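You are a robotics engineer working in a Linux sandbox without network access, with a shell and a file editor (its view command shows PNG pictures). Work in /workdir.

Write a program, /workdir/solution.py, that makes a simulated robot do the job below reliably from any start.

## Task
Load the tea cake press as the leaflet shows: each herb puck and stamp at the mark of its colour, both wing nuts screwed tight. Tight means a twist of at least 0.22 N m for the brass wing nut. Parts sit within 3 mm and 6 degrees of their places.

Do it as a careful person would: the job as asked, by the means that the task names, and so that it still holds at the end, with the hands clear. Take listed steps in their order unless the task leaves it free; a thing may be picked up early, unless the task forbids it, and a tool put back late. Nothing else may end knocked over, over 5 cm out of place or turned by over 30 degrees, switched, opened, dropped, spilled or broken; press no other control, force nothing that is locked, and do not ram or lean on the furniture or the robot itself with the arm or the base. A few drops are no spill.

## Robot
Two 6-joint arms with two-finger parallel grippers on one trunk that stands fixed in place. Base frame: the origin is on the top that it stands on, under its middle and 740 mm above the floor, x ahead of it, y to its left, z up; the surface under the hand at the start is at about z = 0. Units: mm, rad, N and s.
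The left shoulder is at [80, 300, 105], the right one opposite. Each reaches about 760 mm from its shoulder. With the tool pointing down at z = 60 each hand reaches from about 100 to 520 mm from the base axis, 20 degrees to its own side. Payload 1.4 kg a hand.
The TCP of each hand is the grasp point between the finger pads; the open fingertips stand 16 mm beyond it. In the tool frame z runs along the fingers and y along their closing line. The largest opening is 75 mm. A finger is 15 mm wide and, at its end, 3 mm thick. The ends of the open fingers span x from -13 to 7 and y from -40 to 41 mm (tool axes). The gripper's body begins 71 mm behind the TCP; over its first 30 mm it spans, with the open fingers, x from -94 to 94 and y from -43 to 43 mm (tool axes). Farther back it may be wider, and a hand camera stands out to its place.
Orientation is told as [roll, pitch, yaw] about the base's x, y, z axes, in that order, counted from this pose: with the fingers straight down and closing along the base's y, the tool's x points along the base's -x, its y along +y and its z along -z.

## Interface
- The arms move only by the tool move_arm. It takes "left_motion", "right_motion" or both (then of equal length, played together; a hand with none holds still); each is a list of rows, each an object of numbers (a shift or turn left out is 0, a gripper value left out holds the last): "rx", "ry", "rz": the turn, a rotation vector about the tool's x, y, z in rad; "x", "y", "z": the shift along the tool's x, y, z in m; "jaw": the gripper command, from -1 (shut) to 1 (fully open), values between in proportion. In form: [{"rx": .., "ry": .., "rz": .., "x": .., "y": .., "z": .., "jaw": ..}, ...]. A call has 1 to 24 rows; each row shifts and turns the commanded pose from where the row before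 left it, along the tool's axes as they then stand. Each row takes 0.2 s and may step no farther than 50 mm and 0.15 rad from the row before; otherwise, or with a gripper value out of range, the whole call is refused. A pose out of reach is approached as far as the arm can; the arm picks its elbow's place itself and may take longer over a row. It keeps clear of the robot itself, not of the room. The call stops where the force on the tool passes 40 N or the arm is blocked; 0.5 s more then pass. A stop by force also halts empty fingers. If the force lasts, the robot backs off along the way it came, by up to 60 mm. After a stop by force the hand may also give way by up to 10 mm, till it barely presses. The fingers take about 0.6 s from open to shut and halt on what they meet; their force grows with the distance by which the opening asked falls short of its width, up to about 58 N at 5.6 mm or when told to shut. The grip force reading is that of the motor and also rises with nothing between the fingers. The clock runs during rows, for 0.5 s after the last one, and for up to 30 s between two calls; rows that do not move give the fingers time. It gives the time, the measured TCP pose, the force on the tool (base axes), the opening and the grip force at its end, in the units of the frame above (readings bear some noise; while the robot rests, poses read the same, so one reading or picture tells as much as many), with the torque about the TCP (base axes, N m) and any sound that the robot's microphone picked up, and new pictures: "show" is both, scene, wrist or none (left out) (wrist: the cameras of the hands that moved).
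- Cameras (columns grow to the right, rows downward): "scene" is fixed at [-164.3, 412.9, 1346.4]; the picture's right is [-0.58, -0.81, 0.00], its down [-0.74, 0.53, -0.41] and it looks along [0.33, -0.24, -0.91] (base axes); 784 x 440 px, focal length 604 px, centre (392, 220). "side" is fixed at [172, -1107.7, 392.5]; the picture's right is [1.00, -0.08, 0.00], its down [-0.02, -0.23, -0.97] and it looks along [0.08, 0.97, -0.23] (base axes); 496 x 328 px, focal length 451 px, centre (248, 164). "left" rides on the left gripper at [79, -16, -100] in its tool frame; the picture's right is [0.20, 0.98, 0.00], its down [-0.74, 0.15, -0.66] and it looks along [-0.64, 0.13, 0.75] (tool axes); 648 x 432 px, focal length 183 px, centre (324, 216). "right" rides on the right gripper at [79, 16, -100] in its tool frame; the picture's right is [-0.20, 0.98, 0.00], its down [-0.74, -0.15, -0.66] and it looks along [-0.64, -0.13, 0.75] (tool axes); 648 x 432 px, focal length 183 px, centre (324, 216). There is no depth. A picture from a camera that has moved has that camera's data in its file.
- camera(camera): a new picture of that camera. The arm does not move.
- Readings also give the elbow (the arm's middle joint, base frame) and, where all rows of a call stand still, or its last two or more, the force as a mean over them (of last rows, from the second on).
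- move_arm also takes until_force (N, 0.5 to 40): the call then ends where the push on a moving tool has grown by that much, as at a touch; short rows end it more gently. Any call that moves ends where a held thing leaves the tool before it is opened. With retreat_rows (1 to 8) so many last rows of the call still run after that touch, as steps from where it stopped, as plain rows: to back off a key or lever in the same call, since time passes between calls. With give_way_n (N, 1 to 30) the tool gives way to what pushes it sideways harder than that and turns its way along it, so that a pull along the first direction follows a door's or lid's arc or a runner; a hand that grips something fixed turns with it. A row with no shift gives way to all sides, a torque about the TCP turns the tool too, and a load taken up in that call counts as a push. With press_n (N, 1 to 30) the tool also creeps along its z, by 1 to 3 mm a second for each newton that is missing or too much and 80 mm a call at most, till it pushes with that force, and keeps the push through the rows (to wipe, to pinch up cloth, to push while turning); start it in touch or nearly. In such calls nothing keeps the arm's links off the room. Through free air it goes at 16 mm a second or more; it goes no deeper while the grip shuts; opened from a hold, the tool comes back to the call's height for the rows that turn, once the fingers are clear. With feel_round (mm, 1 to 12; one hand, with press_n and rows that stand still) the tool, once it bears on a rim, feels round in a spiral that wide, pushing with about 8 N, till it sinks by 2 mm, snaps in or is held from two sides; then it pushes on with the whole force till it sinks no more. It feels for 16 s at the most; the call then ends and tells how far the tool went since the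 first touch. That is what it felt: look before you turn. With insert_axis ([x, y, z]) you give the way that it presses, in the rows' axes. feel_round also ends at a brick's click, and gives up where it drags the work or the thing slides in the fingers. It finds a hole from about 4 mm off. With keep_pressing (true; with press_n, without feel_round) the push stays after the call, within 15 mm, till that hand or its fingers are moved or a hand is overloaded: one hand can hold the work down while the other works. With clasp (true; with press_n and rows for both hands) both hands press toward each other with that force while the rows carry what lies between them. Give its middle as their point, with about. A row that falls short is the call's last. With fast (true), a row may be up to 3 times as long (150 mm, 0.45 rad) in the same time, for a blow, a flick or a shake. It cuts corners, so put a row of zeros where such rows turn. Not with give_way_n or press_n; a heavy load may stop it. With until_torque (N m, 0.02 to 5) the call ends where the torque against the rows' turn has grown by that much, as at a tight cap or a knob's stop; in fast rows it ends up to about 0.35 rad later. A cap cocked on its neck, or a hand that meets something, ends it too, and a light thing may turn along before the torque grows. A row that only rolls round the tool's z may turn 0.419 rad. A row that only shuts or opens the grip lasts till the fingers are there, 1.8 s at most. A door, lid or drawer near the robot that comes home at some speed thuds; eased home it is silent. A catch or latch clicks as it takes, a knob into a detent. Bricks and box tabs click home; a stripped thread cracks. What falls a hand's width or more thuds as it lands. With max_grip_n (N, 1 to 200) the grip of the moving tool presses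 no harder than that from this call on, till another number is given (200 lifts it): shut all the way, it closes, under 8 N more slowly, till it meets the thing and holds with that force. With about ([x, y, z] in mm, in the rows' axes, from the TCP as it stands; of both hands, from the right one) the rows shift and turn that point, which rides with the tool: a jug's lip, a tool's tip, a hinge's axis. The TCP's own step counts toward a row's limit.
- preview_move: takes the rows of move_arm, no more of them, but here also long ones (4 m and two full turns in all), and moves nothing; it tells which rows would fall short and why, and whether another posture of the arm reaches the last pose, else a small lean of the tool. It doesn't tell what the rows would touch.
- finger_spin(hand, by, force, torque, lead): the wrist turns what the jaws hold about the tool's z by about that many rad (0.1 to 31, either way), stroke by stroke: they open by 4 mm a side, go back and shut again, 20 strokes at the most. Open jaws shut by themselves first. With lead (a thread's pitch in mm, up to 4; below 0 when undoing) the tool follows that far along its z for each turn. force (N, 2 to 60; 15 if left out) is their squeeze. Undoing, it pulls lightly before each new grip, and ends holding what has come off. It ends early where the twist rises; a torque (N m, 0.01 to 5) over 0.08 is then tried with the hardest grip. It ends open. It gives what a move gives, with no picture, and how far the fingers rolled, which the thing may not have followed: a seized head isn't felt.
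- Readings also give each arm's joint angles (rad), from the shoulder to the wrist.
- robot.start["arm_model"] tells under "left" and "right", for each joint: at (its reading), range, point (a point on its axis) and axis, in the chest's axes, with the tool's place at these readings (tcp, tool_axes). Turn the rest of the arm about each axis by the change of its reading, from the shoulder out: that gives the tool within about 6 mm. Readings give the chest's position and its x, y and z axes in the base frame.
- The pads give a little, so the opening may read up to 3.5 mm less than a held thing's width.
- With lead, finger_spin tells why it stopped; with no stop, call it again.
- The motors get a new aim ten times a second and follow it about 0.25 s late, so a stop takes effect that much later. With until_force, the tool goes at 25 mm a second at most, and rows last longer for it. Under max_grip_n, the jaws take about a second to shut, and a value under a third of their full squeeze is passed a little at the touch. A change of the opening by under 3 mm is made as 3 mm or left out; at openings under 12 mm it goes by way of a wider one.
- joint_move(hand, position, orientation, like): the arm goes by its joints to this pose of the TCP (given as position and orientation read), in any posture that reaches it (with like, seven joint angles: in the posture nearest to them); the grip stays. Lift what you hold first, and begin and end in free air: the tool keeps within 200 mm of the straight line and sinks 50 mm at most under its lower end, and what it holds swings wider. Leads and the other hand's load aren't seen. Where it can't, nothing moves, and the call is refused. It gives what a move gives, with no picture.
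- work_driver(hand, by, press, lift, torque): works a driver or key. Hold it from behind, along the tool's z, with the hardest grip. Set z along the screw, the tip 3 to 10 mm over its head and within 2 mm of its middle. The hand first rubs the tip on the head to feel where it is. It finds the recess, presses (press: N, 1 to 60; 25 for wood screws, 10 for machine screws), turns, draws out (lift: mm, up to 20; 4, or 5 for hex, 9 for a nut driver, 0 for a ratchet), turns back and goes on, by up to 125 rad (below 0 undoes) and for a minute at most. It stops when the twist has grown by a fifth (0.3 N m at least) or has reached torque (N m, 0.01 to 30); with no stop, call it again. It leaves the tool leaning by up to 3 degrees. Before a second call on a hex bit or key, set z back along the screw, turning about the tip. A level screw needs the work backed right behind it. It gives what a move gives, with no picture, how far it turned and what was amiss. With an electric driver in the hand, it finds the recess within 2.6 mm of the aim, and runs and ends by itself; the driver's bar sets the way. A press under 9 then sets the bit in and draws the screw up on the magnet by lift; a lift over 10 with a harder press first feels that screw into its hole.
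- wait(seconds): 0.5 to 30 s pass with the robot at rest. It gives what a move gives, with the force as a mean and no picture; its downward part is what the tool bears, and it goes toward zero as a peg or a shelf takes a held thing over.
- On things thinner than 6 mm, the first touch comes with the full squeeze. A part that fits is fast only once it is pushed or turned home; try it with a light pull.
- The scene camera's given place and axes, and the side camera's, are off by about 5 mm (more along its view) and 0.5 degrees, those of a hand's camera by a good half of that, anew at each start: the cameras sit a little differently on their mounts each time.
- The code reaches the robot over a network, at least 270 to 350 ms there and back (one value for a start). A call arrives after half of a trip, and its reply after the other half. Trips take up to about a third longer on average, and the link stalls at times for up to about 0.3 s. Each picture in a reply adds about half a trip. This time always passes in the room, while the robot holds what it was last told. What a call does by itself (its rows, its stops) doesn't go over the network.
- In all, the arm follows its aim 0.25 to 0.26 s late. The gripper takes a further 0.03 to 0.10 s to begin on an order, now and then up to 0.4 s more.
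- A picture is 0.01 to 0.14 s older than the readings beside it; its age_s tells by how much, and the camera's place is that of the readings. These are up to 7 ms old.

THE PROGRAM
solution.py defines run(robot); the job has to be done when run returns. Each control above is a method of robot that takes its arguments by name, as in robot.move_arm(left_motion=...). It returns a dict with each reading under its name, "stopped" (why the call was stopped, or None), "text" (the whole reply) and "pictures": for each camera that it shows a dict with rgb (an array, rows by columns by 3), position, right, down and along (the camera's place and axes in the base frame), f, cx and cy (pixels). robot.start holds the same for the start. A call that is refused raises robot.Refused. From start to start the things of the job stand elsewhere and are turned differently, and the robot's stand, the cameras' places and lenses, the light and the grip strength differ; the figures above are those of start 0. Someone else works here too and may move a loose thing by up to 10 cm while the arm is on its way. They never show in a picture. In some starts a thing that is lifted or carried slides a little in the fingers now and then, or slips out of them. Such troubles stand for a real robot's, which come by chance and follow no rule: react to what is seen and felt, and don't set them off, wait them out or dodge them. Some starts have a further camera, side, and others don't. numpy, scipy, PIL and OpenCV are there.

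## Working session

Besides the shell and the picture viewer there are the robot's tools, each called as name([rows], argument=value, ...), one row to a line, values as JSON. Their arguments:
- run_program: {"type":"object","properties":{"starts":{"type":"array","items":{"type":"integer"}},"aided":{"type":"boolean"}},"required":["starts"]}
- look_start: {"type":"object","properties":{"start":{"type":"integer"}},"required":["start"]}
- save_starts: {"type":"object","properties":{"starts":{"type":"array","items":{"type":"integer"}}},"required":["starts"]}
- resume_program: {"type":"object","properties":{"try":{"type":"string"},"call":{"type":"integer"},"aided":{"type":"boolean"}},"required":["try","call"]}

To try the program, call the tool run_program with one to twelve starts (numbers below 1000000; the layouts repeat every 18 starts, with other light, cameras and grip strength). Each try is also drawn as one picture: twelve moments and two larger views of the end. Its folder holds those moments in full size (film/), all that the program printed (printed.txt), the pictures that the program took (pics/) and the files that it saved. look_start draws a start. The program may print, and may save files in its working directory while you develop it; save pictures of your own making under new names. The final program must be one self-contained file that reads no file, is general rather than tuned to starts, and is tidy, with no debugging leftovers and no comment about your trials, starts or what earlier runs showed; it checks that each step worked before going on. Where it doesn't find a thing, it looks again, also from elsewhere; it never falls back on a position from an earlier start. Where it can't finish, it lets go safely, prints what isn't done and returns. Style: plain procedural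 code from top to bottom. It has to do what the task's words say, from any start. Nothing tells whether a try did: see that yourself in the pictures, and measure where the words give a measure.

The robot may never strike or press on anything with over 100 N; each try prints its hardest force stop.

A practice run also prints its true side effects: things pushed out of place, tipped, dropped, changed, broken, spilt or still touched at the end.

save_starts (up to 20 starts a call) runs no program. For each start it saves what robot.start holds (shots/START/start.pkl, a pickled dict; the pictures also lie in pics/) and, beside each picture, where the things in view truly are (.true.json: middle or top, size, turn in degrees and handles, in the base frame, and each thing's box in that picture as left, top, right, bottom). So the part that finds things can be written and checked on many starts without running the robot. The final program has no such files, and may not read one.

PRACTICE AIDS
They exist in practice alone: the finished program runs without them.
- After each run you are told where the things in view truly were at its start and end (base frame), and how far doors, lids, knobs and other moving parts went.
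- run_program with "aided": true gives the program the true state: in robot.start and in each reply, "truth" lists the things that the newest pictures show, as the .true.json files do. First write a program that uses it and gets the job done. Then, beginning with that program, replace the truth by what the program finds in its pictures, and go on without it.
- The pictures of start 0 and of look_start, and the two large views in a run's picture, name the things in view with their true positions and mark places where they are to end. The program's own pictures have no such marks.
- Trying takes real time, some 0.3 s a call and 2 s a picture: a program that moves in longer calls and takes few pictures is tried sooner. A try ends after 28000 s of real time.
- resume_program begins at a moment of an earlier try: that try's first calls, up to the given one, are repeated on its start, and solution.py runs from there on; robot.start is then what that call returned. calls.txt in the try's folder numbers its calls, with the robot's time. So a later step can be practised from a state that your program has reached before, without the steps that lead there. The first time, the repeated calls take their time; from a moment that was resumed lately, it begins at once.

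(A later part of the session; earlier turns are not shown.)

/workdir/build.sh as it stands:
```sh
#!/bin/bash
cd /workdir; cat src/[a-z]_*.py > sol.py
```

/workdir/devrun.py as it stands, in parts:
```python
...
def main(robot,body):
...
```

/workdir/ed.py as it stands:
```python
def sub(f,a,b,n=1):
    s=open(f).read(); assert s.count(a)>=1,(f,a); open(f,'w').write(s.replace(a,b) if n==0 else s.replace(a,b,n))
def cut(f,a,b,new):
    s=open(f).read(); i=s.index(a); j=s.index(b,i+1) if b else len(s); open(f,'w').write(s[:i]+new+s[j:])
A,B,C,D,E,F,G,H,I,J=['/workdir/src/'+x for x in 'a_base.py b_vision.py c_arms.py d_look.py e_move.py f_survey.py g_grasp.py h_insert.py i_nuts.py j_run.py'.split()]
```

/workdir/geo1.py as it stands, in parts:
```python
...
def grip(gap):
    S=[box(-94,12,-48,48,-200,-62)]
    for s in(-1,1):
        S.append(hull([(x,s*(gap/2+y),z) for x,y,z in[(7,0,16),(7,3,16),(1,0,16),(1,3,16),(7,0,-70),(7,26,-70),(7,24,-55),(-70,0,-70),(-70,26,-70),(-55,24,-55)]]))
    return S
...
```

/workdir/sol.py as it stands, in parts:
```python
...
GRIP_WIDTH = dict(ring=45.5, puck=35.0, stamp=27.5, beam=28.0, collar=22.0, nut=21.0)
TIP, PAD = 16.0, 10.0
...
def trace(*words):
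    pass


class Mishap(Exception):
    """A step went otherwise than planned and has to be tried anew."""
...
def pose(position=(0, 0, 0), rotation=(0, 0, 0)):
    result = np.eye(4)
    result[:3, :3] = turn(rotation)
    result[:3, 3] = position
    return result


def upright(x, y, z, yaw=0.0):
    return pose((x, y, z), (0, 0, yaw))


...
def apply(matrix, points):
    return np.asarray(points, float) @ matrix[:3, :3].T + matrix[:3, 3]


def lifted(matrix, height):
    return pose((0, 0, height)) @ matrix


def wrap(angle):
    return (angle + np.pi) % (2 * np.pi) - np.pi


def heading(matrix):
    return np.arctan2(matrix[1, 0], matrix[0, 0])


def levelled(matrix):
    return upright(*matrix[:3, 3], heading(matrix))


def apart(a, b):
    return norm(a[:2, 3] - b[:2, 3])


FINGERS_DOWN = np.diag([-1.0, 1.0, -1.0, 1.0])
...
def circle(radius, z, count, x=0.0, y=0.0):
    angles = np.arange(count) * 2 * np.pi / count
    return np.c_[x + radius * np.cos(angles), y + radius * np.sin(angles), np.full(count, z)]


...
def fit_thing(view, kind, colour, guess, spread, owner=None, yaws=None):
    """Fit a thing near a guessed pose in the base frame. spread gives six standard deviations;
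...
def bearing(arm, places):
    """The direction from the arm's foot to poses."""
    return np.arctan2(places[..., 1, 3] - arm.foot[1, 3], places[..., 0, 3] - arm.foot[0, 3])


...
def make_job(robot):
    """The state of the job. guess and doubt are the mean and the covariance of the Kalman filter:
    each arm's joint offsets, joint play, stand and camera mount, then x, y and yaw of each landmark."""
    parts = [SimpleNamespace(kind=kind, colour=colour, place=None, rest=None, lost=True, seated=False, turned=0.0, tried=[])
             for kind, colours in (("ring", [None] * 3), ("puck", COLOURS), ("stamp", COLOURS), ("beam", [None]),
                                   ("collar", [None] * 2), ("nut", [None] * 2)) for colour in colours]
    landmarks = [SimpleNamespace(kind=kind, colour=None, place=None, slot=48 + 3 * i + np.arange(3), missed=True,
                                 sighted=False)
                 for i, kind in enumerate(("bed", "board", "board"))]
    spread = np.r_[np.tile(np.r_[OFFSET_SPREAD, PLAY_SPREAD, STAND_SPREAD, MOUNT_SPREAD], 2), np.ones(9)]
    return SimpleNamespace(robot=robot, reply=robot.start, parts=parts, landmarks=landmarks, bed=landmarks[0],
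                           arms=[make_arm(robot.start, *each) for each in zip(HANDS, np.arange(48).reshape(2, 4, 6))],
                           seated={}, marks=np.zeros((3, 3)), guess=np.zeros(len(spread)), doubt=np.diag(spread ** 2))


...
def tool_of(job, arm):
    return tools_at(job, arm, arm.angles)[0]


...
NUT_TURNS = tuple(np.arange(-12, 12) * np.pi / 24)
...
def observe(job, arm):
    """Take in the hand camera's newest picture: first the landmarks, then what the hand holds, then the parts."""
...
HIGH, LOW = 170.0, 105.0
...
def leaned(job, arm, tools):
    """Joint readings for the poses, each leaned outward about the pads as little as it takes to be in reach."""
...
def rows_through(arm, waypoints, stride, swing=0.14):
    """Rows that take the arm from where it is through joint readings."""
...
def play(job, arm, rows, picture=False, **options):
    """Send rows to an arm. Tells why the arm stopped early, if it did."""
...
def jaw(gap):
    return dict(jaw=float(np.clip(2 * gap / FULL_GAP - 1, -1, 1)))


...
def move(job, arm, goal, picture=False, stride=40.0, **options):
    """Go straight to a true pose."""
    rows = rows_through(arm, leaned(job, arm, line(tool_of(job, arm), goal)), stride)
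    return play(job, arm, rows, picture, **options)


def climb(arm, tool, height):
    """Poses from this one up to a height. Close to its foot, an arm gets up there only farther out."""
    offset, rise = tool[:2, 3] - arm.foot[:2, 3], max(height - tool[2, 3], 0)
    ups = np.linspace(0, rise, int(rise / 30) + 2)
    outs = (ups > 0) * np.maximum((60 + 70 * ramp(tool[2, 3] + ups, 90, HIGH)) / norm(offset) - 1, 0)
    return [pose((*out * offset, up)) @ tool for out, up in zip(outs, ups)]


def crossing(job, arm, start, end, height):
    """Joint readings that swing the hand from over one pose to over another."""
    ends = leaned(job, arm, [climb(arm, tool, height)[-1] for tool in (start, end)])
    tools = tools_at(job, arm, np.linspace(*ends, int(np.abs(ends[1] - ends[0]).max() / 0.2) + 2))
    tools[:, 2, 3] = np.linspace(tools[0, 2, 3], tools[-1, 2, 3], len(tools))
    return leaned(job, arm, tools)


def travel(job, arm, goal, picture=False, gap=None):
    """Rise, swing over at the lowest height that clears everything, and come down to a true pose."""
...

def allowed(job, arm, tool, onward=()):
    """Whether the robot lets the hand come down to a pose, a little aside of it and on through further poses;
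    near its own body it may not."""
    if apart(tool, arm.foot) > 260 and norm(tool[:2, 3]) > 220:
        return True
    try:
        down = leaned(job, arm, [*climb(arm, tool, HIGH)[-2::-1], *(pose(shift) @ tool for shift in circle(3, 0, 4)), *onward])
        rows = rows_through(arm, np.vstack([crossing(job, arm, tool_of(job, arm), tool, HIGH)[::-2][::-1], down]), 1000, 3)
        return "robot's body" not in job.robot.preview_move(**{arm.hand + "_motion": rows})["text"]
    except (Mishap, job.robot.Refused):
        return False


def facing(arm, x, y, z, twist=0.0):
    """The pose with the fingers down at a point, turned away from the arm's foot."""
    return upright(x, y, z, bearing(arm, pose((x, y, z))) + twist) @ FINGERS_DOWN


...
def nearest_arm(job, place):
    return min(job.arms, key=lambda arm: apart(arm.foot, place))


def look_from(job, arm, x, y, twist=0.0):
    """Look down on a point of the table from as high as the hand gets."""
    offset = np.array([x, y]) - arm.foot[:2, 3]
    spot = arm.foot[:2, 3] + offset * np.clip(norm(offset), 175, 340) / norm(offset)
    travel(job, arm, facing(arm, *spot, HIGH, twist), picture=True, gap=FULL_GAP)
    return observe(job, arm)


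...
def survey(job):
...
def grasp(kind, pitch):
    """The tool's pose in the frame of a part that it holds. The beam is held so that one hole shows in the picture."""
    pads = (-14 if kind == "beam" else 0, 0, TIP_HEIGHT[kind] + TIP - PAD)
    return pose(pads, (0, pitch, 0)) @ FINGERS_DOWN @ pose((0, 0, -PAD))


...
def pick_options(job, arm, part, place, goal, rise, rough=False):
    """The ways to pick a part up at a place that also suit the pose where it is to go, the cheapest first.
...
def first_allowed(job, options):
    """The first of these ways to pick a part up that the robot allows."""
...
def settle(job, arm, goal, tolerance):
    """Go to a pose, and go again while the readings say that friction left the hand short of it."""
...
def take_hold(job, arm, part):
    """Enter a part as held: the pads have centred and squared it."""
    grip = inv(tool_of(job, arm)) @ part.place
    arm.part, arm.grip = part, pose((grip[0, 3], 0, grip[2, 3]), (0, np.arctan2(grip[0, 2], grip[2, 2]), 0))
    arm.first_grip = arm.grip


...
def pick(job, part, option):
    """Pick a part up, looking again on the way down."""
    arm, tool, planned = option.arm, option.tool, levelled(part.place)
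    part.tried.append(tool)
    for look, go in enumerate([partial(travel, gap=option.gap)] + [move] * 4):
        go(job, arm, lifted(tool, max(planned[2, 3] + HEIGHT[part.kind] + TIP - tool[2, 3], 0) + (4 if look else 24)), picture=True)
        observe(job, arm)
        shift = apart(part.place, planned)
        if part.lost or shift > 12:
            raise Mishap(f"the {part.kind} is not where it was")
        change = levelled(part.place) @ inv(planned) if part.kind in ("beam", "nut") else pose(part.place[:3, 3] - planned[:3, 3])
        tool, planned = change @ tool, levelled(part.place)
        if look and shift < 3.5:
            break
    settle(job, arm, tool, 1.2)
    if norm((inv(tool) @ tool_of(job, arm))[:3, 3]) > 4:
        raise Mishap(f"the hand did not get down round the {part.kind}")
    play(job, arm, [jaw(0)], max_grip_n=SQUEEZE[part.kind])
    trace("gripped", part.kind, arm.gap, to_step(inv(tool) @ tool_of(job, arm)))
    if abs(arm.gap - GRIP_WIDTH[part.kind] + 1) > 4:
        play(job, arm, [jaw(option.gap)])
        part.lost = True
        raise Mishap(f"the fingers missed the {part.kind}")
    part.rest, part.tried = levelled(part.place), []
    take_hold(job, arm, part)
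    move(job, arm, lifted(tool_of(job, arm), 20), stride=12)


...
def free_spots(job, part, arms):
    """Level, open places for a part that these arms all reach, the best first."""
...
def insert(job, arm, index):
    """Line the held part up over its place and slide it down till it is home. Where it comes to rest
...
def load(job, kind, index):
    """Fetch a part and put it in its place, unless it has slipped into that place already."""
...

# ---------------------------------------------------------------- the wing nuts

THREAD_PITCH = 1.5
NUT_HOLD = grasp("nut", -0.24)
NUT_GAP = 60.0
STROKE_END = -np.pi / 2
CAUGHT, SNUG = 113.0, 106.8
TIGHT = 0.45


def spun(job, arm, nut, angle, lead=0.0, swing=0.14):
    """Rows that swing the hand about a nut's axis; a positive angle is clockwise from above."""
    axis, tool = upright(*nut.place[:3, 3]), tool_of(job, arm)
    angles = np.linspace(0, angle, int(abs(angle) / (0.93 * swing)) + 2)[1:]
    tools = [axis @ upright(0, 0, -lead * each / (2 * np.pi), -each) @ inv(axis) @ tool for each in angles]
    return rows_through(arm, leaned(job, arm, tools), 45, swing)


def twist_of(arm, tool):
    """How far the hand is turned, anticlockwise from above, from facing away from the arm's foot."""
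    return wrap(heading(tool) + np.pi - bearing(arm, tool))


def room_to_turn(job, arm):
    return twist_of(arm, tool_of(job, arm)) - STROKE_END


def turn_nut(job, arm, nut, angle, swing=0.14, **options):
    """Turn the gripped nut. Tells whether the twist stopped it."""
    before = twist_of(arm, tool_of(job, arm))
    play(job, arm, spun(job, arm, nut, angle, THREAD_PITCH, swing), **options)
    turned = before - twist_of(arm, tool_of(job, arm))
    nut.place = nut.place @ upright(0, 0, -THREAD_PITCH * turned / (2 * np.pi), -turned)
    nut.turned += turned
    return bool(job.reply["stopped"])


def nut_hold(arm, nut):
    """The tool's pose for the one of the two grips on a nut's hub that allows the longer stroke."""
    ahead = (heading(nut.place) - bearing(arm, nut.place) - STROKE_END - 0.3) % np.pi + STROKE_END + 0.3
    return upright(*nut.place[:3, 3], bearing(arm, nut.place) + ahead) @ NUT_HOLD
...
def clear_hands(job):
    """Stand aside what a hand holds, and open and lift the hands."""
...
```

```bash
cd /workdir && python - <<'P'
from ed import *
cut(E,'def allowed','def facing','''def allowed(job, arm, tool):
    """Whether the robot lets the hand come down to a pose and a little aside of it; near its own body it may not."""
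    if apart(tool, arm.foot) > 260 and norm(tool[:2, 3]) > 220:
        return True
    try:
        down = leaned(job, arm, climb(arm, tool, HIGH)[-2::-1] + [pose(shift) @ tool for shift in circle(3, 0, 4)])
        rows = rows_through(arm, np.vstack([crossing(job, arm, tool_of(job, arm), tool, HIGH)[::-2][::-1], down]), 1000, 3)
        return "robot's body" not in job.robot.preview_move(**{arm.hand + "_motion": rows})["text"]
    except (Mishap, job.robot.Refused):
        return False


''')
open(I,'w').write('''

# ---------------------------------------------------------------- the wing nuts

THREAD_PITCH = 1.5
NUT_HOLD = grasp("nut", -0.24)
NUT_GAP = 60.0
STROKE_END = -np.pi / 2
CAUGHT, SNUG = 3.5, 8.8
TIGHT = 0.45


def depth_of(nut):
    """How far a nut has gone down its thread. Its turns tell that better than the pictures do,
    unless these show beyond doubt that it has turned idly."""
    idle = np.median(nut.starts[-3:]) - nut.starts[0] - 1.5 if nut.starts else 0.0
    return THREAD_PITCH * nut.turned / (2 * np.pi) - max(idle, 0.0)


def spun(job, arm, nut, tool, angle, lead=0.0, swing=0.14):
    """Rows that swing the hand from a pose about a nut's axis; a positive angle is clockwise from above."""
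    axis = upright(*nut.place[:3, 3])
    angles = np.linspace(0, angle, int(abs(angle) / (0.93 * swing)) + 2)[1:]
    tools = [axis @ upright(0, 0, -lead * each / (2 * np.pi), -each) @ inv(axis) @ tool for each in angles]
    return rows_through(arm, leaned(job, arm, tools), 45, swing)


def twist_of(arm, tool):
    """How far the hand is turned, anticlockwise from above, from facing away from the arm's foot."""
    return wrap(heading(tool) + np.pi - bearing(arm, tool))


def room_to_turn(job, arm):
    return twist_of(arm, tool_of(job, arm)) - STROKE_END


def turn_nut(job, arm, nut, angle, swing=0.14, **options):
    """Turn the gripped nut. Tells whether the twist stopped it."""
    before = twist_of(arm, tool_of(job, arm))
    play(job, arm, spun(job, arm, nut, tool_of(job, arm), angle, THREAD_PITCH, swing), **options)
    turned = before - twist_of(arm, tool_of(job, arm))
    nut.place = nut.place @ upright(0, 0, -THREAD_PITCH * turned / (2 * np.pi), -turned)
    nut.turned += turned
    return bool(job.reply["stopped"])


def nut_hold(arm, nut):
    """The tool's pose for the one of the two grips on a nut's hub that allows the longer stroke."""
    ahead = (heading(nut.place) - bearing(arm, nut.place) - STROKE_END - 0.3) % np.pi + STROKE_END + 0.3
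    return upright(*nut.place[:3, 3], bearing(arm, nut.place) + ahead) @ NUT_HOLD


def unseat(job, nut):
    job.seated, nut.seated = {place: part for place, part in job.seated.items() if part is not nut}, False


def lose_nut(job, nut):
    unseat(job, nut)
    nut.lost = True
    raise Mishap("the nut is not on its post")


def sight_nut(job, arm, nut):
    """Find the turn of a nut on its post in the newest picture, and the height from which it seems to have started.
    One that is well down its thread is there even if it shows badly."""
    view, fits = observe(job, arm), []
    for yaws in (None, NUT_TURNS):
        fits.append(fit_thing(view, "nut", None, nut.place, (1.5, 1.5, 1.2, 0.004, 0.004, 0.1), nut, yaws))
        trace("nut", fits[-1].match, fits[-1].step, (inv(job.bed.place) @ fits[-1].place)[:3, 3], nut.turned / np.pi, depth_of(nut))
        if fits[-1].match > 0.35:
            break
    fit = max(fits, key=lambda fit: fit.match + 0.05 * (fit is fits[0]))
    if fit.match > 0.17:
        nut.place = levelled(fit.place)
        nut.starts.append(nut.place[2, 3] + THREAD_PITCH * nut.turned / (2 * np.pi))
    elif depth_of(nut) < CAUGHT:
        lose_nut(job, nut)


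def swing_back(job, arm, nut):
    """Let go of the nut and swing back round it to the next grip."""
    play(job, arm, [jaw(NUT_GAP)])
    for _ in range(3):
        tool = upright(*nut.place[:3, 3], heading(tool_of(job, arm)) + np.pi) @ NUT_HOLD
        angle = twist_of(arm, tool) - twist_of(arm, nut_hold(arm, nut))
        if not play(job, arm, spun(job, arm, nut, tool, angle, swing=0.4), picture=True, fast=True):
            return sight_nut(job, arm, nut)
    raise Mishap("the hand could not swing back round the nut")


def reach_nut(job, arm, nut):
    """Bring the open fingers round a nut on its post."""
    travel(job, arm, lifted(nut_hold(arm, nut), 22), picture=True, gap=NUT_GAP)
    sight_nut(job, arm, nut)
    travel(job, arm, nut_hold(arm, nut), picture=True)
    sight_nut(job, arm, nut)


def grip_nut(job, arm, nut, force):
    """Shut the fingers on a nut's hub."""
    if abs(twist_of(arm, tool_of(job, arm)) - twist_of(arm, nut_hold(arm, nut))) > 1:
        swing_back(job, arm, nut)
    settle(job, arm, nut_hold(arm, nut), 1.5)
    play(job, arm, [jaw(0)], max_grip_n=force)
    if arm.gap < 12 and depth_of(nut) < CAUGHT:
        lose_nut(job, nut)
    if abs(arm.gap - GRIP_WIDTH["nut"] + 1.5) > 3:
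        raise Mishap("the fingers missed the hub of the nut")


def start_nut(job, arm, index):
    """Press the held nut lightly on its post and turn it onto the thread."""
    nut = arm.part
    move(job, arm, lifted(tool_of(job, arm), -1.5))
    nut.place = levelled(tool_of(job, arm) @ arm.grip)
    arm.part, nut.seated, job.seated["nut", index] = None, True, nut
    turn_nut(job, arm, nut, np.clip(room_to_turn(job, arm), 0.3, 0.7), until_torque=0.25)
    swing_back(job, arm, nut)


def hand_at_nut(job, index):
    """Gives the nearest arm, with its open fingers round the nut on this post, and the nut."""
    if ("nut", index) not in job.seated:
        load(job, "nut", index)
    nut = job.seated["nut", index]
    arm = nearest_arm(job, nut.place)
    if norm(apply(tool_of(job, arm), (0, 0, PAD)) - apply(nut.place, (0, 0, 9))) > 8:
        reach_nut(job, arm, nut)
    return arm, nut


def take_off(job, arm, nut):
    """Lift a gripped nut that does not go down off its post, unless a light pull shows that its thread holds."""
    tool = tool_of(job, arm)
    take_hold(job, arm, nut)
    if not move(job, arm, lifted(tool, 12), stride=4, until_force=12):
        unseat(job, nut)
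        raise Mishap("the nut has not caught its thread")
    arm.part = None
    move(job, arm, tool)


def run_down(job, index):
    """Screw a nut down till it is just short of its collar: any farther, it would lever the beam up."""
    arm, nut = hand_at_nut(job, index)
    for stroke in range(26):
        if depth_of(nut) > SNUG - 0.1:
            return
        grip_nut(job, arm, nut, 25)
        if stroke == 9 and depth_of(nut) < CAUGHT:
            take_off(job, arm, nut)
        if depth_of(nut) < 2:
            move(job, arm, lifted(tool_of(job, arm), -1.5))
        angle = min(room_to_turn(job, arm), 2 * np.pi * (SNUG - depth_of(nut)) / THREAD_PITCH)
        stiff = turn_nut(job, arm, nut, angle, 0.29, until_torque=0.15, fast=True)
        swing_back(job, arm, nut)
        if stiff and depth_of(nut) > SNUG - 0.5:
            return
    raise Mishap("the nut does not go down its thread")


def tighten(job, index, torque):
    """Turn a nut till the wrist reads this twist. The reading includes the joint's friction."""
    arm, nut = hand_at_nut(job, index)
    for _ in range(10):
        grip_nut(job, arm, nut, 58)
        twist = 0.0
        if turn_nut(job, arm, nut, room_to_turn(job, arm), 0.1, until_torque=0.21):
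            while twist < torque and room_to_turn(job, arm) > -0.25:
                turn_nut(job, arm, nut, 0.06)
                twist = job.reply[arm.hand + "_moment"][2]
                trace("M", twist, nut.turned / np.pi)
        swing_back(job, arm, nut)
        if twist >= torque:
            return
    raise Mishap("the nut does not get tight")
''')
sub(C,'seated=False, turned=0.0, tried=[])','seated=False, tried=[],\n                             turned=0.0, starts=[])')
sub(G,'    part.rest, part.tried = levelled(part.place), []\n','    part.rest, part.tried, part.turned, part.starts = levelled(part.place), [], 0.0, []\n')
P
./build.sh; cat dev.py; grep -n "tilt" -r shots/0 --include=*.json | head -2 | cut -c1-600
```

```text
import pickle,cv2,numpy as np
np.set_printoptions(precision=2,suppress=True,linewidth=170)
def loadlog(p):
    L=pickle.load(open(p,'rb'))
    for r in L:
        for q in r.get('pictures',{}).values():
            if q['rgb'].ndim<3: q['rgb']=cv2.imdecode(q['rgb'],1)
    return L
def fmt(w):
    if isinstance(w,(float,np.floating)): return '%.2f'%w
    if isinstance(w,np.ndarray):
        if w.shape==(6,): return '['+' '.join('%.1f'%x for x in w[:3])+' | '+' '.join('%.1f'%np.degrees(x) for x in w[3:])+']'
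        return '['+' '.join('%.1f'%x for x in w.ravel())+']'
    return str(w)
def show(*w): print(' '.join(map(fmt,w)))
COL=dict(hawthorn='red',chrysanthemum='yellow',mint='green',red='red',yellow='yellow',green='green')
def tt(t):
    import sol
    k=t['name'].split()[-1]
    return k,COL.get(t['name'].split()[0]) if k in('puck','stamp') else None,sol.upright(*t['centre'][:2],max(0,t['foot_top_z'][0]),np.radians(t['yaw']))
def overlay(job,view,rgb,z=2):
    import sol
    im=cv2.resize(rgb[:,:,::-1],None,fx=z,fy=z,interpolation=cv2.INTER_CUBIC)
    for t in job.parts+job.landmarks:
        if t.place is None: continue
        pl=np.linalg.inv(view.camera)@t.place
        P=sol.outline(t.kind,np.linalg.inv(pl)[:3,3])[0]
        if not len(P): continue
        P=sol.apply(pl,P); P=P[sol.in_sight(view,P,t)]
        for u in (sol.project(view,P)+.5)*z-.5: cv2.circle(im,(int(u[0]*16),int(u[1]*16)),12,(255,0,255),-1,cv2.LINE_AA,4)
    return im
shots/0/pics/000_side.true.json:1:{"time_s": 0.0, "things": [{"name": "press bed", "centre": [353.0, 119.0, 59.0], "size": [240.0, 96.0, 119.0], "yaw": -90.0, "tilt": 0, "foot_top_z": [0.0, 119.0], "box": [254, 149, 298, 210]}, {"name": "mould ring", "centre": [229.0, 506.0, 25.0], "size": [44.0, 44.0, 34.0], "yaw": -81.0, "tilt": 0, "foot_top_z": [8.0, 42.0], "box": [220, 153, 232, 165]}, {"name": "hawthorn puck", "centre": [342.0, 371.0, 16.0], "size": [35.0, 35.0, 16.0], "yaw": -169.0, "tilt": 0, "foot_top_z": [8.0, 24.0], "box": [255, 167, 266, 173]}, {"name": "red stamp", "centre": [293.0
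shots/0/pics/000_scene.true.json:1:{"time_s": 0.0, "things": [{"name": "press bed", "centre": [353.0, 119.0, 59.0], "size": [240.0, 96.0, 119.0], "yaw": -90.0, "tilt": 0, "foot_top_z": [0.0, 119.0], "box": [322, 175, 416, 251]}, {"name": "mould ring", "centre": [229.0, 506.0, 25.0], "size": [44.0, 44.0, 34.0], "yaw": -81.0, "tilt": 0, "foot_top_z": [8.0, 42.0], "box": [237, 341, 261, 365]}, {"name": "hawthorn puck", "centre": [342.0, 371.0, 16.0], "size": [35.0, 35.0, 16.0], "yaw": -169.0, "tilt": 0, "foot_top_z": [8.0, 24.0], "box": [269, 271, 285, 288]}, {"name": "red stamp", "centre": [293.
```

```bash
cd /workdir && cat > x_drop.py <<'P'
from sol import *
import sol
def topple(job,part,tilt,height,rng):
    arm=nearest_arm(job,part.place)
    o=first_allowed(job,pick_options(job,arm,part,part.place,levelled(part.place),25))
    if not np.isfinite(o.cost): return
    pick(job,part,o)
    p=part.rest[:3,3]
    spots=free_spots(job,part,[arm]); p=spots[0][:3,3]
    b=bearing(arm,pose(p))+rng.uniform(-.9,.9)
    tool=upright(*p[:2],height,b)@pose(rotation=(0,-tilt,0))@FINGERS_DOWN
    travel(job,arm,upright(*p[:2],120,b)@FINGERS_DOWN)
    move(job,arm,lifted(tool,120-height)); move(job,arm,tool)
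    arm.part=None; play(job,arm,[jaw(75),{},{}])
    part.place=upright(*p[:2],8); part.lost=True
    move(job,arm,lifted(tool,120-height)); move(job,arm,upright(*p[:2],120,b)@FINGERS_DOWN)
def body(job):
    survey(job); rng=np.random.default_rng(int(abs(job.bed.place[0,3])))
    todo=[p for k,n in(('ring',1),('puck',1),('stamp',2),('collar',1),('nut',2)) for p in [q for q in job.parts if q.kind==k and not q.lost][:n]]
    for part in todo:
        try: topple(job,part,dict(stamp=rng.uniform(1.2,1.9),nut=rng.uniform(1.2,2.0)).get(part.kind,1.35),rng.uniform(115,125) if part.kind in('stamp','nut') else 100,rng)
        except Mishap as e: print('mishap',e); clear_hands(job)
    sol.trace('DROPPED')
    for b in job.landmarks[1:]:
        arm=nearest_arm(job,b.place)
        for dx,dy in((-30,0),(-60,70),(-60,-70)): look_from(job,arm,b.place[0,3]+dx,b.place[1,3]+dy)
        for t in job.reply['truth']:
            if t['tilt']>5: print(t['name'],t['centre'],t['tilt'],t['yaw'],t['foot_top_z'])
P
cat > solution.py <<'P'
import sys
sys.path.insert(0,'/workdir')
import devrun,x_drop
def run(robot): devrun.main(robot,x_drop.body)
P
```

```text
(no output)
```

run_program(starts=[0,1,3], aided=true)

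```text
start 0: the program ran to its end; ended at 191 s after 91 calls; force stops 0; side effects: none; picture: runs/029_start0/film.png
truly, at the start (base frame, mm): press bed middle [353.0, 119.0, 59.0], turned -90.0 degrees; mould ring middle [229.0, 506.0, 25.0], turned -81.0 degrees; hawthorn puck middle [342.0, 371.0, 16.0], turned -169.0 degrees; red stamp middle [293.0, -208.0, 27.0], turned -10.0 degrees; mould ring middle [243.0, 424.0, 25.0], turned -81.0 degrees; chrysanthemum puck middle [308.0, 547.0, 16.0], turned 18.0 degrees; yellow stamp middle [378.0, -227.0, 27.0], turned 128.0 degrees; mould ring middle [256.0, 342.0, 25.0], turned -81.0 degrees; mint puck middle [299.0, 442.0, 16.0], turned 111.0 degrees; green stamp middle [361.0, -90.0, 27.0], turned -62.0 degrees; press beam middle [374.0, 446.0, 15.0], turned -81.0 degrees; black collar middle [381.0, -161.0, 15.0], turned 104.0 degrees; black collar middle [278.0, -69.0, 15.0], turned -57.0 degrees; brass wing nut middle [219.0, -58.0, 20.0], turned -159.0 degrees; brass wing nut middle [243.0, -262.0, 20.0], turned 103.0 degrees; stamp board middle [300.0, -171.0, 6.0], turned -86.0 degrees
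truly, at the end (base frame, mm): press bed middle [353.0, 119.0, 59.0], turned -90.0 degrees; mould ring middle [229.0, 506.0, 25.0], turned -81.0 degrees; hawthorn puck middle [279.0, 421.0, 25.0], turned 160.0 degrees; red stamp middle [306.0, -208.0, 25.0], turned -115.0 degrees; mould ring middle [256.0, 391.0, 31.0], turned 165.0 degrees; chrysanthemum puck middle [308.0, 547.0, 16.0], turned 18.0 degrees; yellow stamp middle [316.0, -126.0, 25.0], turned 122.0 degrees; mould ring middle [256.0, 342.0, 25.0], turned -81.0 degrees; mint puck middle [299.0, 442.0, 16.0], turned 111.0 degrees; green stamp middle [361.0, -90.0, 27.0], turned -62.0 degrees; press beam middle [374.0, 446.0, 15.0], turned -81.0 degrees; black collar middle [381.0, -161.0, 15.0], turned 104.0 degrees; black collar middle [341.0, -235.0, 15.0], turned -79.0 degrees; brass wing nut middle [254.0, -96.0, 20.0], turned -129.0 degrees; brass wing nut middle [252.0, -254.0, 20.0], turned 171.0 degrees; mould board middle [302.0, 434.0, 6.0], turned -81.0 degrees
mishap the ring slipped out of the fingers
mishap the right arm cannot reach there
mishap the right arm cannot reach there
hawthorn puck [279.0, 421.0, 25.0] 90 160.0 [5.0, 45.0]
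red stamp [306.0, -208.0, 25.0] 101 -115.0 [-3.0, 52.0]
mould ring [256.0, 391.0, 31.0] 90 165.0 [1.0, 60.0]
yellow stamp [316.0, -126.0, 25.0] 101 122.0 [-3.0, 52.0]
black collar [341.0, -235.0, 15.0] 180 -79.0 [8.0, 22.0]
hawthorn puck [279.0, 421.0, 25.0] 90 160.0 [5.0, 45.0]
red stamp [306.0, -208.0, 25.0] 101 -115.0 [-3.0, 52.0]
mould ring [256.0, 391.0, 31.0] 90 165.0 [1.0, 60.0]
yellow stamp [316.0, -126.0, 25.0] 101 122.0 [-3.0, 52.0]
black collar [341.0, -235.0, 15.0] 180 -79.0 [8.0, 22.0]
calls 91 pics 29 real 166 s cpu 15 clock 190.2

start 1: the program ran to its end; ended at 180 s after 87 calls; force stops 0; side effects: none; picture: runs/029_start1/film.png
truly, at the start (base frame, mm): press bed middle [317.0, 130.0, 59.0], turned -160.0 degrees; mould ring middle [298.0, 506.0, 25.0], turned -114.0 degrees; hawthorn puck middle [304.0, 339.0, 16.0], turned 67.0 degrees; red stamp middle [366.0, -141.0, 27.0], turned 35.0 degrees; mould ring middle [265.0, 430.0, 25.0], turned -114.0 degrees; chrysanthemum puck middle [363.0, 477.0, 16.0], turned -114.0 degrees; yellow stamp middle [398.0, -237.0, 27.0], turned -37.0 degrees; mould ring middle [231.0, 354.0, 25.0], turned -114.0 degrees; mint puck middle [330.0, 402.0, 16.0], turned -114.0 degrees; green stamp middle [366.0, -80.0, 27.0], turned -145.0 degrees; press beam middle [386.0, 376.0, 15.0], turned -114.0 degrees; black collar middle [220.0, -98.0, 15.0], turned 153.0 degrees; black collar middle [313.0, -162.0, 15.0], turned 63.0 degrees; brass wing nut middle [276.0, -81.0, 20.0], turned 73.0 degrees; brass wing nut middle [327.0, -228.0, 20.0], turned 169.0 degrees; mould board middle [320.0, 406.0, 6.0], turned -114.0 degrees
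truly, at the end (base frame, mm): press bed middle [317.0, 130.0, 59.0], turned -160.0 degrees; mould ring middle [298.0, 506.0, 25.0], turned -114.0 degrees; hawthorn puck middle [276.0, 333.0, 16.0], turned 157.0 degrees; red stamp middle [368.0, -173.0, 27.0], turned 37.0 degrees; mould ring middle [266.0, 430.0, 25.0], turned -117.0 degrees; chrysanthemum puck middle [363.0, 477.0, 16.0], turned -114.0 degrees; yellow stamp middle [266.0, -142.0, 25.0], turned -59.0 degrees; mould ring middle [231.0, 354.0, 25.0], turned -114.0 degrees; mint puck middle [330.0, 402.0, 16.0], turned -114.0 degrees; green stamp middle [366.0, -80.0, 27.0], turned -145.0 degrees; press beam middle [386.0, 376.0, 15.0], turned -114.0 degrees; black collar middle [309.0, -111.0, 15.0], turned 30.0 degrees; black collar middle [313.0, -162.0, 15.0], turned 63.0 degrees; brass wing nut middle [270.0, -70.0, 20.0], turned 48.0 degrees; brass wing nut middle [309.0, -233.0, 20.0], turned -170.0 degrees; stamp board middle [316.0, -165.0, 6.0], turned -78.0 degrees
mishap the ring slipped out of the fingers
mishap the right arm cannot reach there
mishap the right arm cannot reach there
hawthorn puck [276.0, 333.0, 16.0] 180 157.0 [8.0, 24.0]
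yellow stamp [266.0, -142.0, 25.0] 101 -59.0 [-4.0, 53.0]
black collar [309.0, -111.0, 15.0] 180 30.0 [8.0, 22.0]
hawthorn puck [276.0, 333.0, 16.0] 180 157.0 [8.0, 24.0]
yellow stamp [266.0, -142.0, 25.0] 101 -59.0 [-4.0, 53.0]
black collar [309.0, -111.0, 15.0] 180 30.0 [8.0, 22.0]
calls 87 pics 29 real 156 s cpu 15 clock 179.9

start 3: the program ran to its end; ended at 196 s after 102 calls; force stops 0; side effects: none; picture: runs/029_start3/film.png
truly, at the start (base frame, mm): press bed middle [279.0, 140.0, 59.0], turned -3.0 degrees; mould ring middle [234.0, 441.0, 25.0], turned -90.0 degrees; hawthorn puck middle [305.0, 275.0, 16.0], turned -90.0 degrees; red stamp middle [367.0, -192.0, 27.0], turned -95.0 degrees; mould ring middle [234.0, 358.0, 25.0], turned -90.0 degrees; chrysanthemum puck middle [307.0, 460.0, 16.0], turned 160.0 degrees; yellow stamp middle [311.0, -324.0, 27.0], turned 49.0 degrees; mould ring middle [234.0, 275.0, 25.0], turned -90.0 degrees; mint puck middle [307.0, 367.0, 16.0], turned 77.0 degrees; green stamp middle [341.0, -138.0, 27.0], turned -90.0 degrees; press beam middle [367.0, 358.0, 15.0], turned -90.0 degrees; black collar middle [277.0, -213.0, 15.0], turned -128.0 degrees; black collar middle [404.0, -239.0, 7.0], turned 180.0 degrees; brass wing nut middle [283.0, -105.0, 20.0], turned 150.0 degrees; brass wing nut middle [236.0, -307.0, 20.0], turned 102.0 degrees; mould board middle [294.0, 358.0, 6.0], turned -90.0 degrees
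truly, at the end (base frame, mm): press bed middle [279.0, 140.0, 59.0], turned -3.0 degrees; mould ring middle [234.0, 441.0, 25.0], turned -90.0 degrees; hawthorn puck middle [288.0, 303.0, 16.0], turned -98.0 degrees; red stamp middle [330.0, -254.0, 25.0], turned -49.0 degrees; mould ring middle [242.0, 371.0, 25.0], turned -89.0 degrees; chrysanthemum puck middle [307.0, 460.0, 16.0], turned 160.0 degrees; yellow stamp middle [254.0, -157.0, 27.0], turned 87.0 degrees; mould ring middle [234.0, 275.0, 25.0], turned -90.0 degrees; mint puck middle [307.0, 367.0, 16.0], turned 77.0 degrees; green stamp middle [341.0, -138.0, 27.0], turned -90.0 degrees; press beam middle [367.0, 358.0, 15.0], turned -90.0 degrees; black collar middle [244.0, -229.0, 15.0], turned -29.0 degrees; black collar middle [404.0, -239.0, 7.0], turned 180.0 degrees; brass wing nut middle [313.0, -194.0, 20.0], turned 0.0 degrees; brass wing nut middle [264.0, -289.0, 20.0], turned -169.0 degrees; stamp board middle [291.0, -218.0, 6.0], turned -90.0 degrees
mishap the left arm cannot reach there
mishap the right arm cannot reach there
mishap the right arm cannot reach there
mishap the right arm cannot reach there
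hawthorn puck [288.0, 303.0, 16.0] 180 -98.0 [8.0, 24.0]
red stamp [330.0, -254.0, 25.0] 101 -49.0 [1.0, 49.0]
black collar [244.0, -229.0, 15.0] 180 -29.0 [8.0, 22.0]
hawthorn puck [288.0, 303.0, 16.0] 180 -98.0 [8.0, 24.0]
red stamp [330.0, -254.0, 25.0] 101 -49.0 [1.0, 49.0]
black collar [244.0, -229.0, 15.0] 180 -29.0 [8.0, 22.0]
calls 102 pics 34 real 167 s cpu 17 clock 195.9
```

```bash
cd /workdir && for s in 0 1; do grep -B8 -A2 "left the tool" runs/029_start$s/trace.txt | grep ">" | cut -c1-230; done; grep -h -B3 "left the tool" runs/02[2-7]*/trace.txt | grep "left the tool\|gripped" | cut -c1-200; grep -l "left the tool" runs/0*/trace.txt
```

```text
7 > move_arm left 2  [243.3 418.2 41.1] F [0.2 0.6 0.7] Mz 0.00 gap 64.00 0.00 
8 > move_arm left 1 {'max_grip_n': 35} [242.3 418.3 40.0] F [0.4 0.4 0.2] Mz 0.01 gap 44.00 34.40 
9 > move_arm left 2  [243.1 418.1 58.8] F [-0.8 0.2 -0.9] Mz -0.03 gap 44.80 0.00 
10 > move_arm left 9  [272.4 369.0 122.8] F [2.1 0.2 -1.3] Mz -0.02 gap 43.60 31.90 
11 > move_arm left 12  [271.3 367.9 118.3] F [0.2 -0.9 -0.2] Mz -0.01 gap 8.40 0.10 stopped in row 5 (left hand): the held thing left the tool; the commanded pose is now the measured one
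12 > move_arm left 2  [271.9 368.7 164.8] F [-0.7 -0.5 -2.0] Mz 0.05 gap 0.60 0.10 
13 > move_arm left 12  [342.1 364.8 66.0] F [0.0 1.4 0.3] Mz -0.01 gap 52.60 0.00 
7 > move_arm left 2  [263.2 434.1 40.8] F [-1.2 -0.3 1.2] Mz -0.03 gap 64.00 0.10 
8 > move_arm left 1 {'max_grip_n': 35} [263.0 434.4 40.6] F [0.2 1.4 0.3] Mz 0.01 gap 44.30 34.70 
9 > move_arm left 2  [263.4 434.8 59.0] F [-1.2 -0.1 -2.9] Mz -0.01 gap 44.30 34.40 
10 > move_arm left 11  [262.5 423.9 111.2] F [2.6 1.5 1.5] Mz -0.01 gap 26.20 0.00 stopped in row 5 (left hand): the held thing left the tool; the commanded pose is now the measured one
11 > move_arm left 2  [262.3 423.2 169.4] F [-1.8 -1.5 -1.4] Mz 0.01 gap 1.00 0.10 
13 > move_arm left 10  [303.0 339.4 65.7] F [-0.4 -0.1 2.1] Mz -0.01 gap 53.20 0.10 
135 gripped beam 27.60 [-0.6 -0.4 0.6 | 0.4 -0.2 -0.1]
137 > move_arm left 19  [373.2 437.8 148.6] F [-0.3 0.2 0.2] Mz 0.02 gap 0.00 43.20 stopped in row 5 (left hand): the held thing left the tool; the commanded pose is now the measured one
101 > move_arm right 3  [277.5 179.1 108.6] F [-1.5 -0.7 0.1] Mz -0.02 gap 34.10 0.10 stopped in row 2 (right hand): the held thing left the tool; the commanded pose is now the measured one
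127 gripped stamp 26.20 [0.8 0.2 -0.3 | -0.1 0.2 -0.1]
129 > move_arm left 20  [275.6 -18.4 152.7] F [0.1 -1.1 -0.8] Mz 0.00 gap 0.00 0.00 stopped in row 6 (left hand): the held thing left the tool; the commanded pose is now the measured one heard: thud
154 gripped beam 27.60 [0.1 -0.2 0.6 | -0.1 -0.0 0.1]
156 > move_arm left 21  [323.8 354.5 112.4] F [-1.3 0.1 -1.1] Mz 0.00 gap 0.00 44.80 stopped in row 3 (left hand): the held thing left the tool; the commanded pose is now the measured one
10 gripped ring 44.40 [0.8 0.1 0.5 | 0.2 0.3 0.1]
14 > move_arm left 12  [223.8 102.9 71.3] F [1.1 -0.9 1.7] Mz -0.01 gap 28.10 0.00 stopped in row 12 (left hand): the held thing left the tool; the commanded pose is now the measured one
384 gripped nut 19.60 [0.1 -0.1 0.2 | -0.1 -0.0 0.1]
386 > move_arm right 20  [244.3 -119.9 151.7] F [0.0 0.1 -0.3] Mz -0.02 gap 0.00 44.80 stopped in row 12 (right hand): the held thing left the tool; the commanded pose is now the measured one heard: t
183 > move_arm right 1 {'max_grip_n': 50} [232.2 -283.9 31.2] F [3.2 -1.1 4.3] Mz 0.00 gap 0.00 43.80 stopped in row 1 (right hand): the held thing left the tool; the commanded pose is now the measure
runs/007_start1/trace.txt
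runs/022_start36/trace.txt
runs/025_start46/trace.txt
runs/025_start65/trace.txt
runs/027_start101/trace.txt
runs/027_start114/trace.txt
runs/029_start0/trace.txt
runs/029_start1/trace.txt
```

```bash
cd /workdir && python - <<'P'
s=open('x_drop.py').read()
s=s.replace("def topple(job,part,tilt,height,rng):","def topple(job,part,rot,height,rng):").replace("pose(rotation=(0,-tilt,0))","pose(rotation=rot)").replace("rng.uniform(-.9,.9)","(rng.uniform(-.5,.5) if rot[0]==0 else np.pi/2*-np.sign(rot[0]))")
s=s.replace("    todo=[p for k,n in(('ring',1),('puck',1),('stamp',2),('collar',1),('nut',2))","    todo=[p for k,n in(('collar',1),('nut',2))")
s=s.replace("dict(stamp=rng.uniform(1.2,1.9),nut=rng.uniform(1.2,2.0)).get(part.kind,1.35),rng.uniform(115,125) if part.kind in('stamp','nut') else 100,rng)","*((((0,-.7,0),40)) if part.kind=='collar' else ((rng.choice([-1,1])*1.2,0,0),rng.uniform(55,70)) if part is todo[-1] else ((0,-1.35,0),rng.uniform(100,140))),rng)")
open('x_drop.py','w').write(s)
P
```

```text
(no output)
```

run_program(starts=[2,4,5,7], aided=true)

```text
start 2: the program ran to its end; ended at 120 s after 49 calls; force stops 0; side effects: none; picture: runs/030_start2/film.png
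truly, at the start (base frame, mm): press bed middle [257.0, 182.0, 59.0], turned 135.0 degrees; mould ring middle [242.0, 566.0, 25.0], turned 9.0 degrees; hawthorn puck middle [318.0, 437.0, 16.0], turned -169.0 degrees; red stamp middle [319.0, -144.0, 27.0], turned -20.0 degrees; mould ring middle [236.0, 495.0, 25.0], turned -83.0 degrees; chrysanthemum puck middle [296.0, 586.0, 16.0], turned -83.0 degrees; yellow stamp middle [338.0, -222.0, 27.0], turned -95.0 degrees; mould ring middle [246.0, 412.0, 25.0], turned -83.0 degrees; mint puck middle [314.0, 513.0, 16.0], turned -34.0 degrees; green stamp middle [364.0, -67.0, 27.0], turned 142.0 degrees; press beam middle [368.0, 511.0, 15.0], turned -83.0 degrees; black collar middle [292.0, -92.0, 15.0], turned 70.0 degrees; black collar middle [209.0, -164.0, 15.0], turned 155.0 degrees; brass wing nut middle [263.0, -44.0, 20.0], turned 175.0 degrees; brass wing nut middle [264.0, -235.0, 20.0], turned 39.0 degrees; mould board middle [296.0, 502.0, 6.0], turned -83.0 degrees
truly, at the end (base frame, mm): press bed middle [257.0, 182.0, 59.0], turned 135.0 degrees; mould ring middle [242.0, 566.0, 25.0], turned 9.0 degrees; hawthorn puck middle [318.0, 437.0, 16.0], turned -169.0 degrees; red stamp middle [262.0, -172.0, 27.0], turned -36.0 degrees; mould ring middle [236.0, 495.0, 25.0], turned -83.0 degrees; chrysanthemum puck middle [296.0, 586.0, 16.0], turned -83.0 degrees; yellow stamp middle [338.0, -222.0, 27.0], turned -95.0 degrees; mould ring middle [246.0, 412.0, 25.0], turned -83.0 degrees; mint puck middle [314.0, 513.0, 16.0], turned -34.0 degrees; green stamp middle [364.0, -67.0, 27.0], turned 142.0 degrees; press beam middle [368.0, 511.0, 15.0], turned -83.0 degrees; black collar middle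 [313.0, -100.0, 15.0], turned 80.0 degrees; black collar middle [209.0, -164.0, 15.0], turned 155.0 degrees; brass wing nut middle [265.0, -48.0, 20.0], turned -38.0 degrees; brass wing nut middle [358.0, -137.0, 20.0], turned 49.0 degrees; mould board middle [296.0, 502.0, 6.0], turned -83.0 degrees
calls 49 pics 22 real 99 s cpu 13 clock 119.2

start 4: the program ran to its end; ended at 115 s after 52 calls; force stops 0; side effects: none; picture: runs/030_start4/film.png
truly, at the start (base frame, mm): press bed middle [333.0, 181.0, 59.0], turned 79.0 degrees; mould ring middle [243.0, 550.0, 25.0], turned -74.0 degrees; hawthorn puck middle [357.0, 410.0, 16.0], turned -74.0 degrees; red stamp middle [346.0, -130.0, 27.0], turned -178.0 degrees; mould ring middle [267.0, 486.0, 25.0], turned -173.0 degrees; chrysanthemum puck middle [320.0, 544.0, 16.0], turned 98.0 degrees; yellow stamp middle [325.0, -227.0, 27.0], turned -31.0 degrees; mould ring middle [289.0, 390.0, 25.0], turned -74.0 degrees; mint puck middle [338.0, 480.0, 16.0], turned 72.0 degrees; green stamp middle [374.0, -58.0, 27.0], turned 7.0 degrees; press beam middle [393.0, 507.0, 15.0], turned -74.0 degrees; black collar middle [262.0, -127.0, 15.0], turned -91.0 degrees; black collar middle [274.0, -184.0, 15.0], turned -37.0 degrees; brass wing nut middle [282.0, -62.0, 20.0], turned -160.0 degrees; brass wing nut middle [226.0, -259.0, 20.0], turned 120.0 degrees; mould board middle [323.0, 487.0, 6.0], turned -74.0 degrees
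truly, at the end (base frame, mm): press bed middle [333.0, 181.0, 59.0], turned 79.0 degrees; mould ring middle [243.0, 550.0, 25.0], turned -74.0 degrees; hawthorn puck middle [357.0, 410.0, 16.0], turned -74.0 degrees; red stamp middle [346.0, -130.0, 27.0], turned -178.0 degrees; mould ring middle [267.0, 486.0, 25.0], turned -173.0 degrees; chrysanthemum puck middle [320.0, 544.0, 16.0], turned 98.0 degrees; yellow stamp middle [325.0, -227.0, 27.0], turned -31.0 degrees; mould ring middle [289.0, 390.0, 25.0], turned -74.0 degrees; mint puck middle [338.0, 480.0, 16.0], turned 72.0 degrees; green stamp middle [374.0, -58.0, 27.0], turned 7.0 degrees; press beam middle [393.0, 507.0, 15.0], turned -74.0 degrees; black collar middle [272.0, -113.0, 15.0], turned -90.0 degrees; black collar middle [274.0, -184.0, 15.0], turned -37.0 degrees; brass wing nut middle [316.0, -46.0, 20.0], turned -130.0 degrees; brass wing nut middle [262.0, -239.0, 20.0], turned -160.0 degrees; stamp board middle [301.0, -155.0, 6.0], turned -91.0 degrees
mishap the right arm cannot reach there
calls 52 pics 23 real 98 s cpu 12 clock 114.8

start 5: the program ran to its end; ended at 105 s after 49 calls; force stops 0; side effects: none; picture: runs/030_start5/film.png
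truly, at the start (base frame, mm): press bed middle [234.0, 87.0, 59.0], turned 159.0 degrees; mould ring middle [281.0, 481.0, 25.0], turned -105.0 degrees; hawthorn puck middle [324.0, 324.0, 16.0], turned 78.0 degrees; red stamp middle [309.0, -235.0, 27.0], turned 26.0 degrees; mould ring middle [259.0, 401.0, 25.0], turned -105.0 degrees; chrysanthemum puck middle [342.0, 469.0, 16.0], turned 85.0 degrees; yellow stamp middle [346.0, -286.0, 27.0], turned -83.0 degrees; mould ring middle [237.0, 321.0, 25.0], turned -105.0 degrees; mint puck middle [327.0, 382.0, 16.0], turned -105.0 degrees; green stamp middle [303.0, -134.0, 27.0], turned -57.0 degrees; press beam middle [387.0, 366.0, 15.0], turned -105.0 degrees; black collar middle [215.0, -196.0, 15.0], turned 96.0 degrees; black collar middle [362.0, -232.0, 15.0], turned -86.0 degrees; brass wing nut middle [236.0, -106.0, 20.0], turned -5.0 degrees; brass wing nut middle [284.0, -292.0, 20.0], turned 15.0 degrees; mould board middle [317.0, 385.0, 6.0], turned -105.0 degrees
truly, at the end (base frame, mm): press bed middle [234.0, 87.0, 59.0], turned 159.0 degrees; mould ring middle [281.0, 481.0, 25.0], turned -105.0 degrees; hawthorn puck middle [324.0, 324.0, 16.0], turned 78.0 degrees; red stamp middle [309.0, -235.0, 27.0], turned 26.0 degrees; mould ring middle [259.0, 401.0, 25.0], turned -105.0 degrees; chrysanthemum puck middle [342.0, 469.0, 16.0], turned 85.0 degrees; yellow stamp middle [346.0, -286.0, 27.0], turned -83.0 degrees; mould ring middle [237.0, 321.0, 25.0], turned -105.0 degrees; mint puck middle [327.0, 382.0, 16.0], turned -105.0 degrees; green stamp middle [303.0, -134.0, 27.0], turned -57.0 degrees; press beam middle [387.0, 366.0, 15.0], turned -105.0 degrees; black collar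 middle [244.0, -178.0, 15.0], turned 100.0 degrees; black collar middle [362.0, -232.0, 15.0], turned -86.0 degrees; brass wing nut middle [228.0, -130.0, 20.0], turned 41.0 degrees; brass wing nut middle [256.0, -287.0, 20.0], turned -9.0 degrees; stamp board middle [286.0, -213.0, 6.0], turned -83.0 degrees
mishap the collar slipped out of the fingers
mishap the right arm cannot reach there
mishap the right arm cannot reach there
calls 49 pics 24 real 96 s cpu 13 clock 104.2

start 7: the program ran to its end; ended at 136 s after 51 calls; force stops 0; side effects: none; picture: runs/030_start7/film.png
truly, at the start (base frame, mm): press bed middle [311.0, 202.0, 59.0], turned 18.0 degrees; mould ring middle [236.0, 539.0, 25.0], turned -81.0 degrees; hawthorn puck middle [326.0, 357.0, 16.0], turned 52.0 degrees; red stamp middle [365.0, -97.0, 27.0], turned 67.0 degrees; mould ring middle [249.0, 457.0, 25.0], turned -81.0 degrees; chrysanthemum puck middle [298.0, 533.0, 16.0], turned -26.0 degrees; yellow stamp middle [376.0, -184.0, 27.0], turned -119.0 degrees; mould ring middle [263.0, 376.0, 25.0], turned -81.0 degrees; mint puck middle [320.0, 469.0, 16.0], turned -81.0 degrees; green stamp middle [369.0, -1.0, 27.0], turned -7.0 degrees; press beam middle [381.0, 479.0, 15.0], turned -81.0 degrees; black collar middle [263.0, -219.0, 7.0], turned 56.0 degrees; black collar middle [329.0, -39.0, 15.0], turned -94.0 degrees; brass wing nut middle [274.0, 4.0, 20.0], turned 90.0 degrees; brass wing nut middle [275.0, -138.0, 20.0], turned 2.0 degrees; mould board middle [309.0, 467.0, 6.0], turned -81.0 degrees
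truly, at the end (base frame, mm): press bed middle [311.0, 202.0, 59.0], turned 18.0 degrees; mould ring middle [236.0, 539.0, 25.0], turned -81.0 degrees; hawthorn puck middle [326.0, 357.0, 16.0], turned 52.0 degrees; red stamp middle [365.0, -97.0, 27.0], turned 67.0 degrees; mould ring middle [249.0, 457.0, 25.0], turned -81.0 degrees; chrysanthemum puck middle [298.0, 533.0, 16.0], turned -26.0 degrees; yellow stamp middle [376.0, -184.0, 27.0], turned -119.0 degrees; mould ring middle [263.0, 376.0, 25.0], turned -81.0 degrees; mint puck middle [320.0, 469.0, 16.0], turned -81.0 degrees; green stamp middle [369.0, -1.0, 27.0], turned -7.0 degrees; press beam middle [381.0, 479.0, 15.0], turned -81.0 degrees; black collar middle [263.0, -219.0, 7.0], turned 56.0 degrees; black collar middle [306.0, -58.0, 15.0], turned -77.0 degrees; brass wing nut middle [296.0, -8.0, 20.0], turned 37.0 degrees; brass wing nut middle [288.0, -83.0, 18.0], turned -3.0 degrees; stamp board middle [318.0, -66.0, 6.0], turned -98.0 degrees
brass wing nut [288.0, -83.0, 18.0] 90 -3.0 [8.0, 27.0]
brass wing nut [288.0, -83.0, 18.0] 90 -3.0 [8.0, 27.0]
calls 51 pics 19 real 103 s cpu 11 clock 135.4
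```

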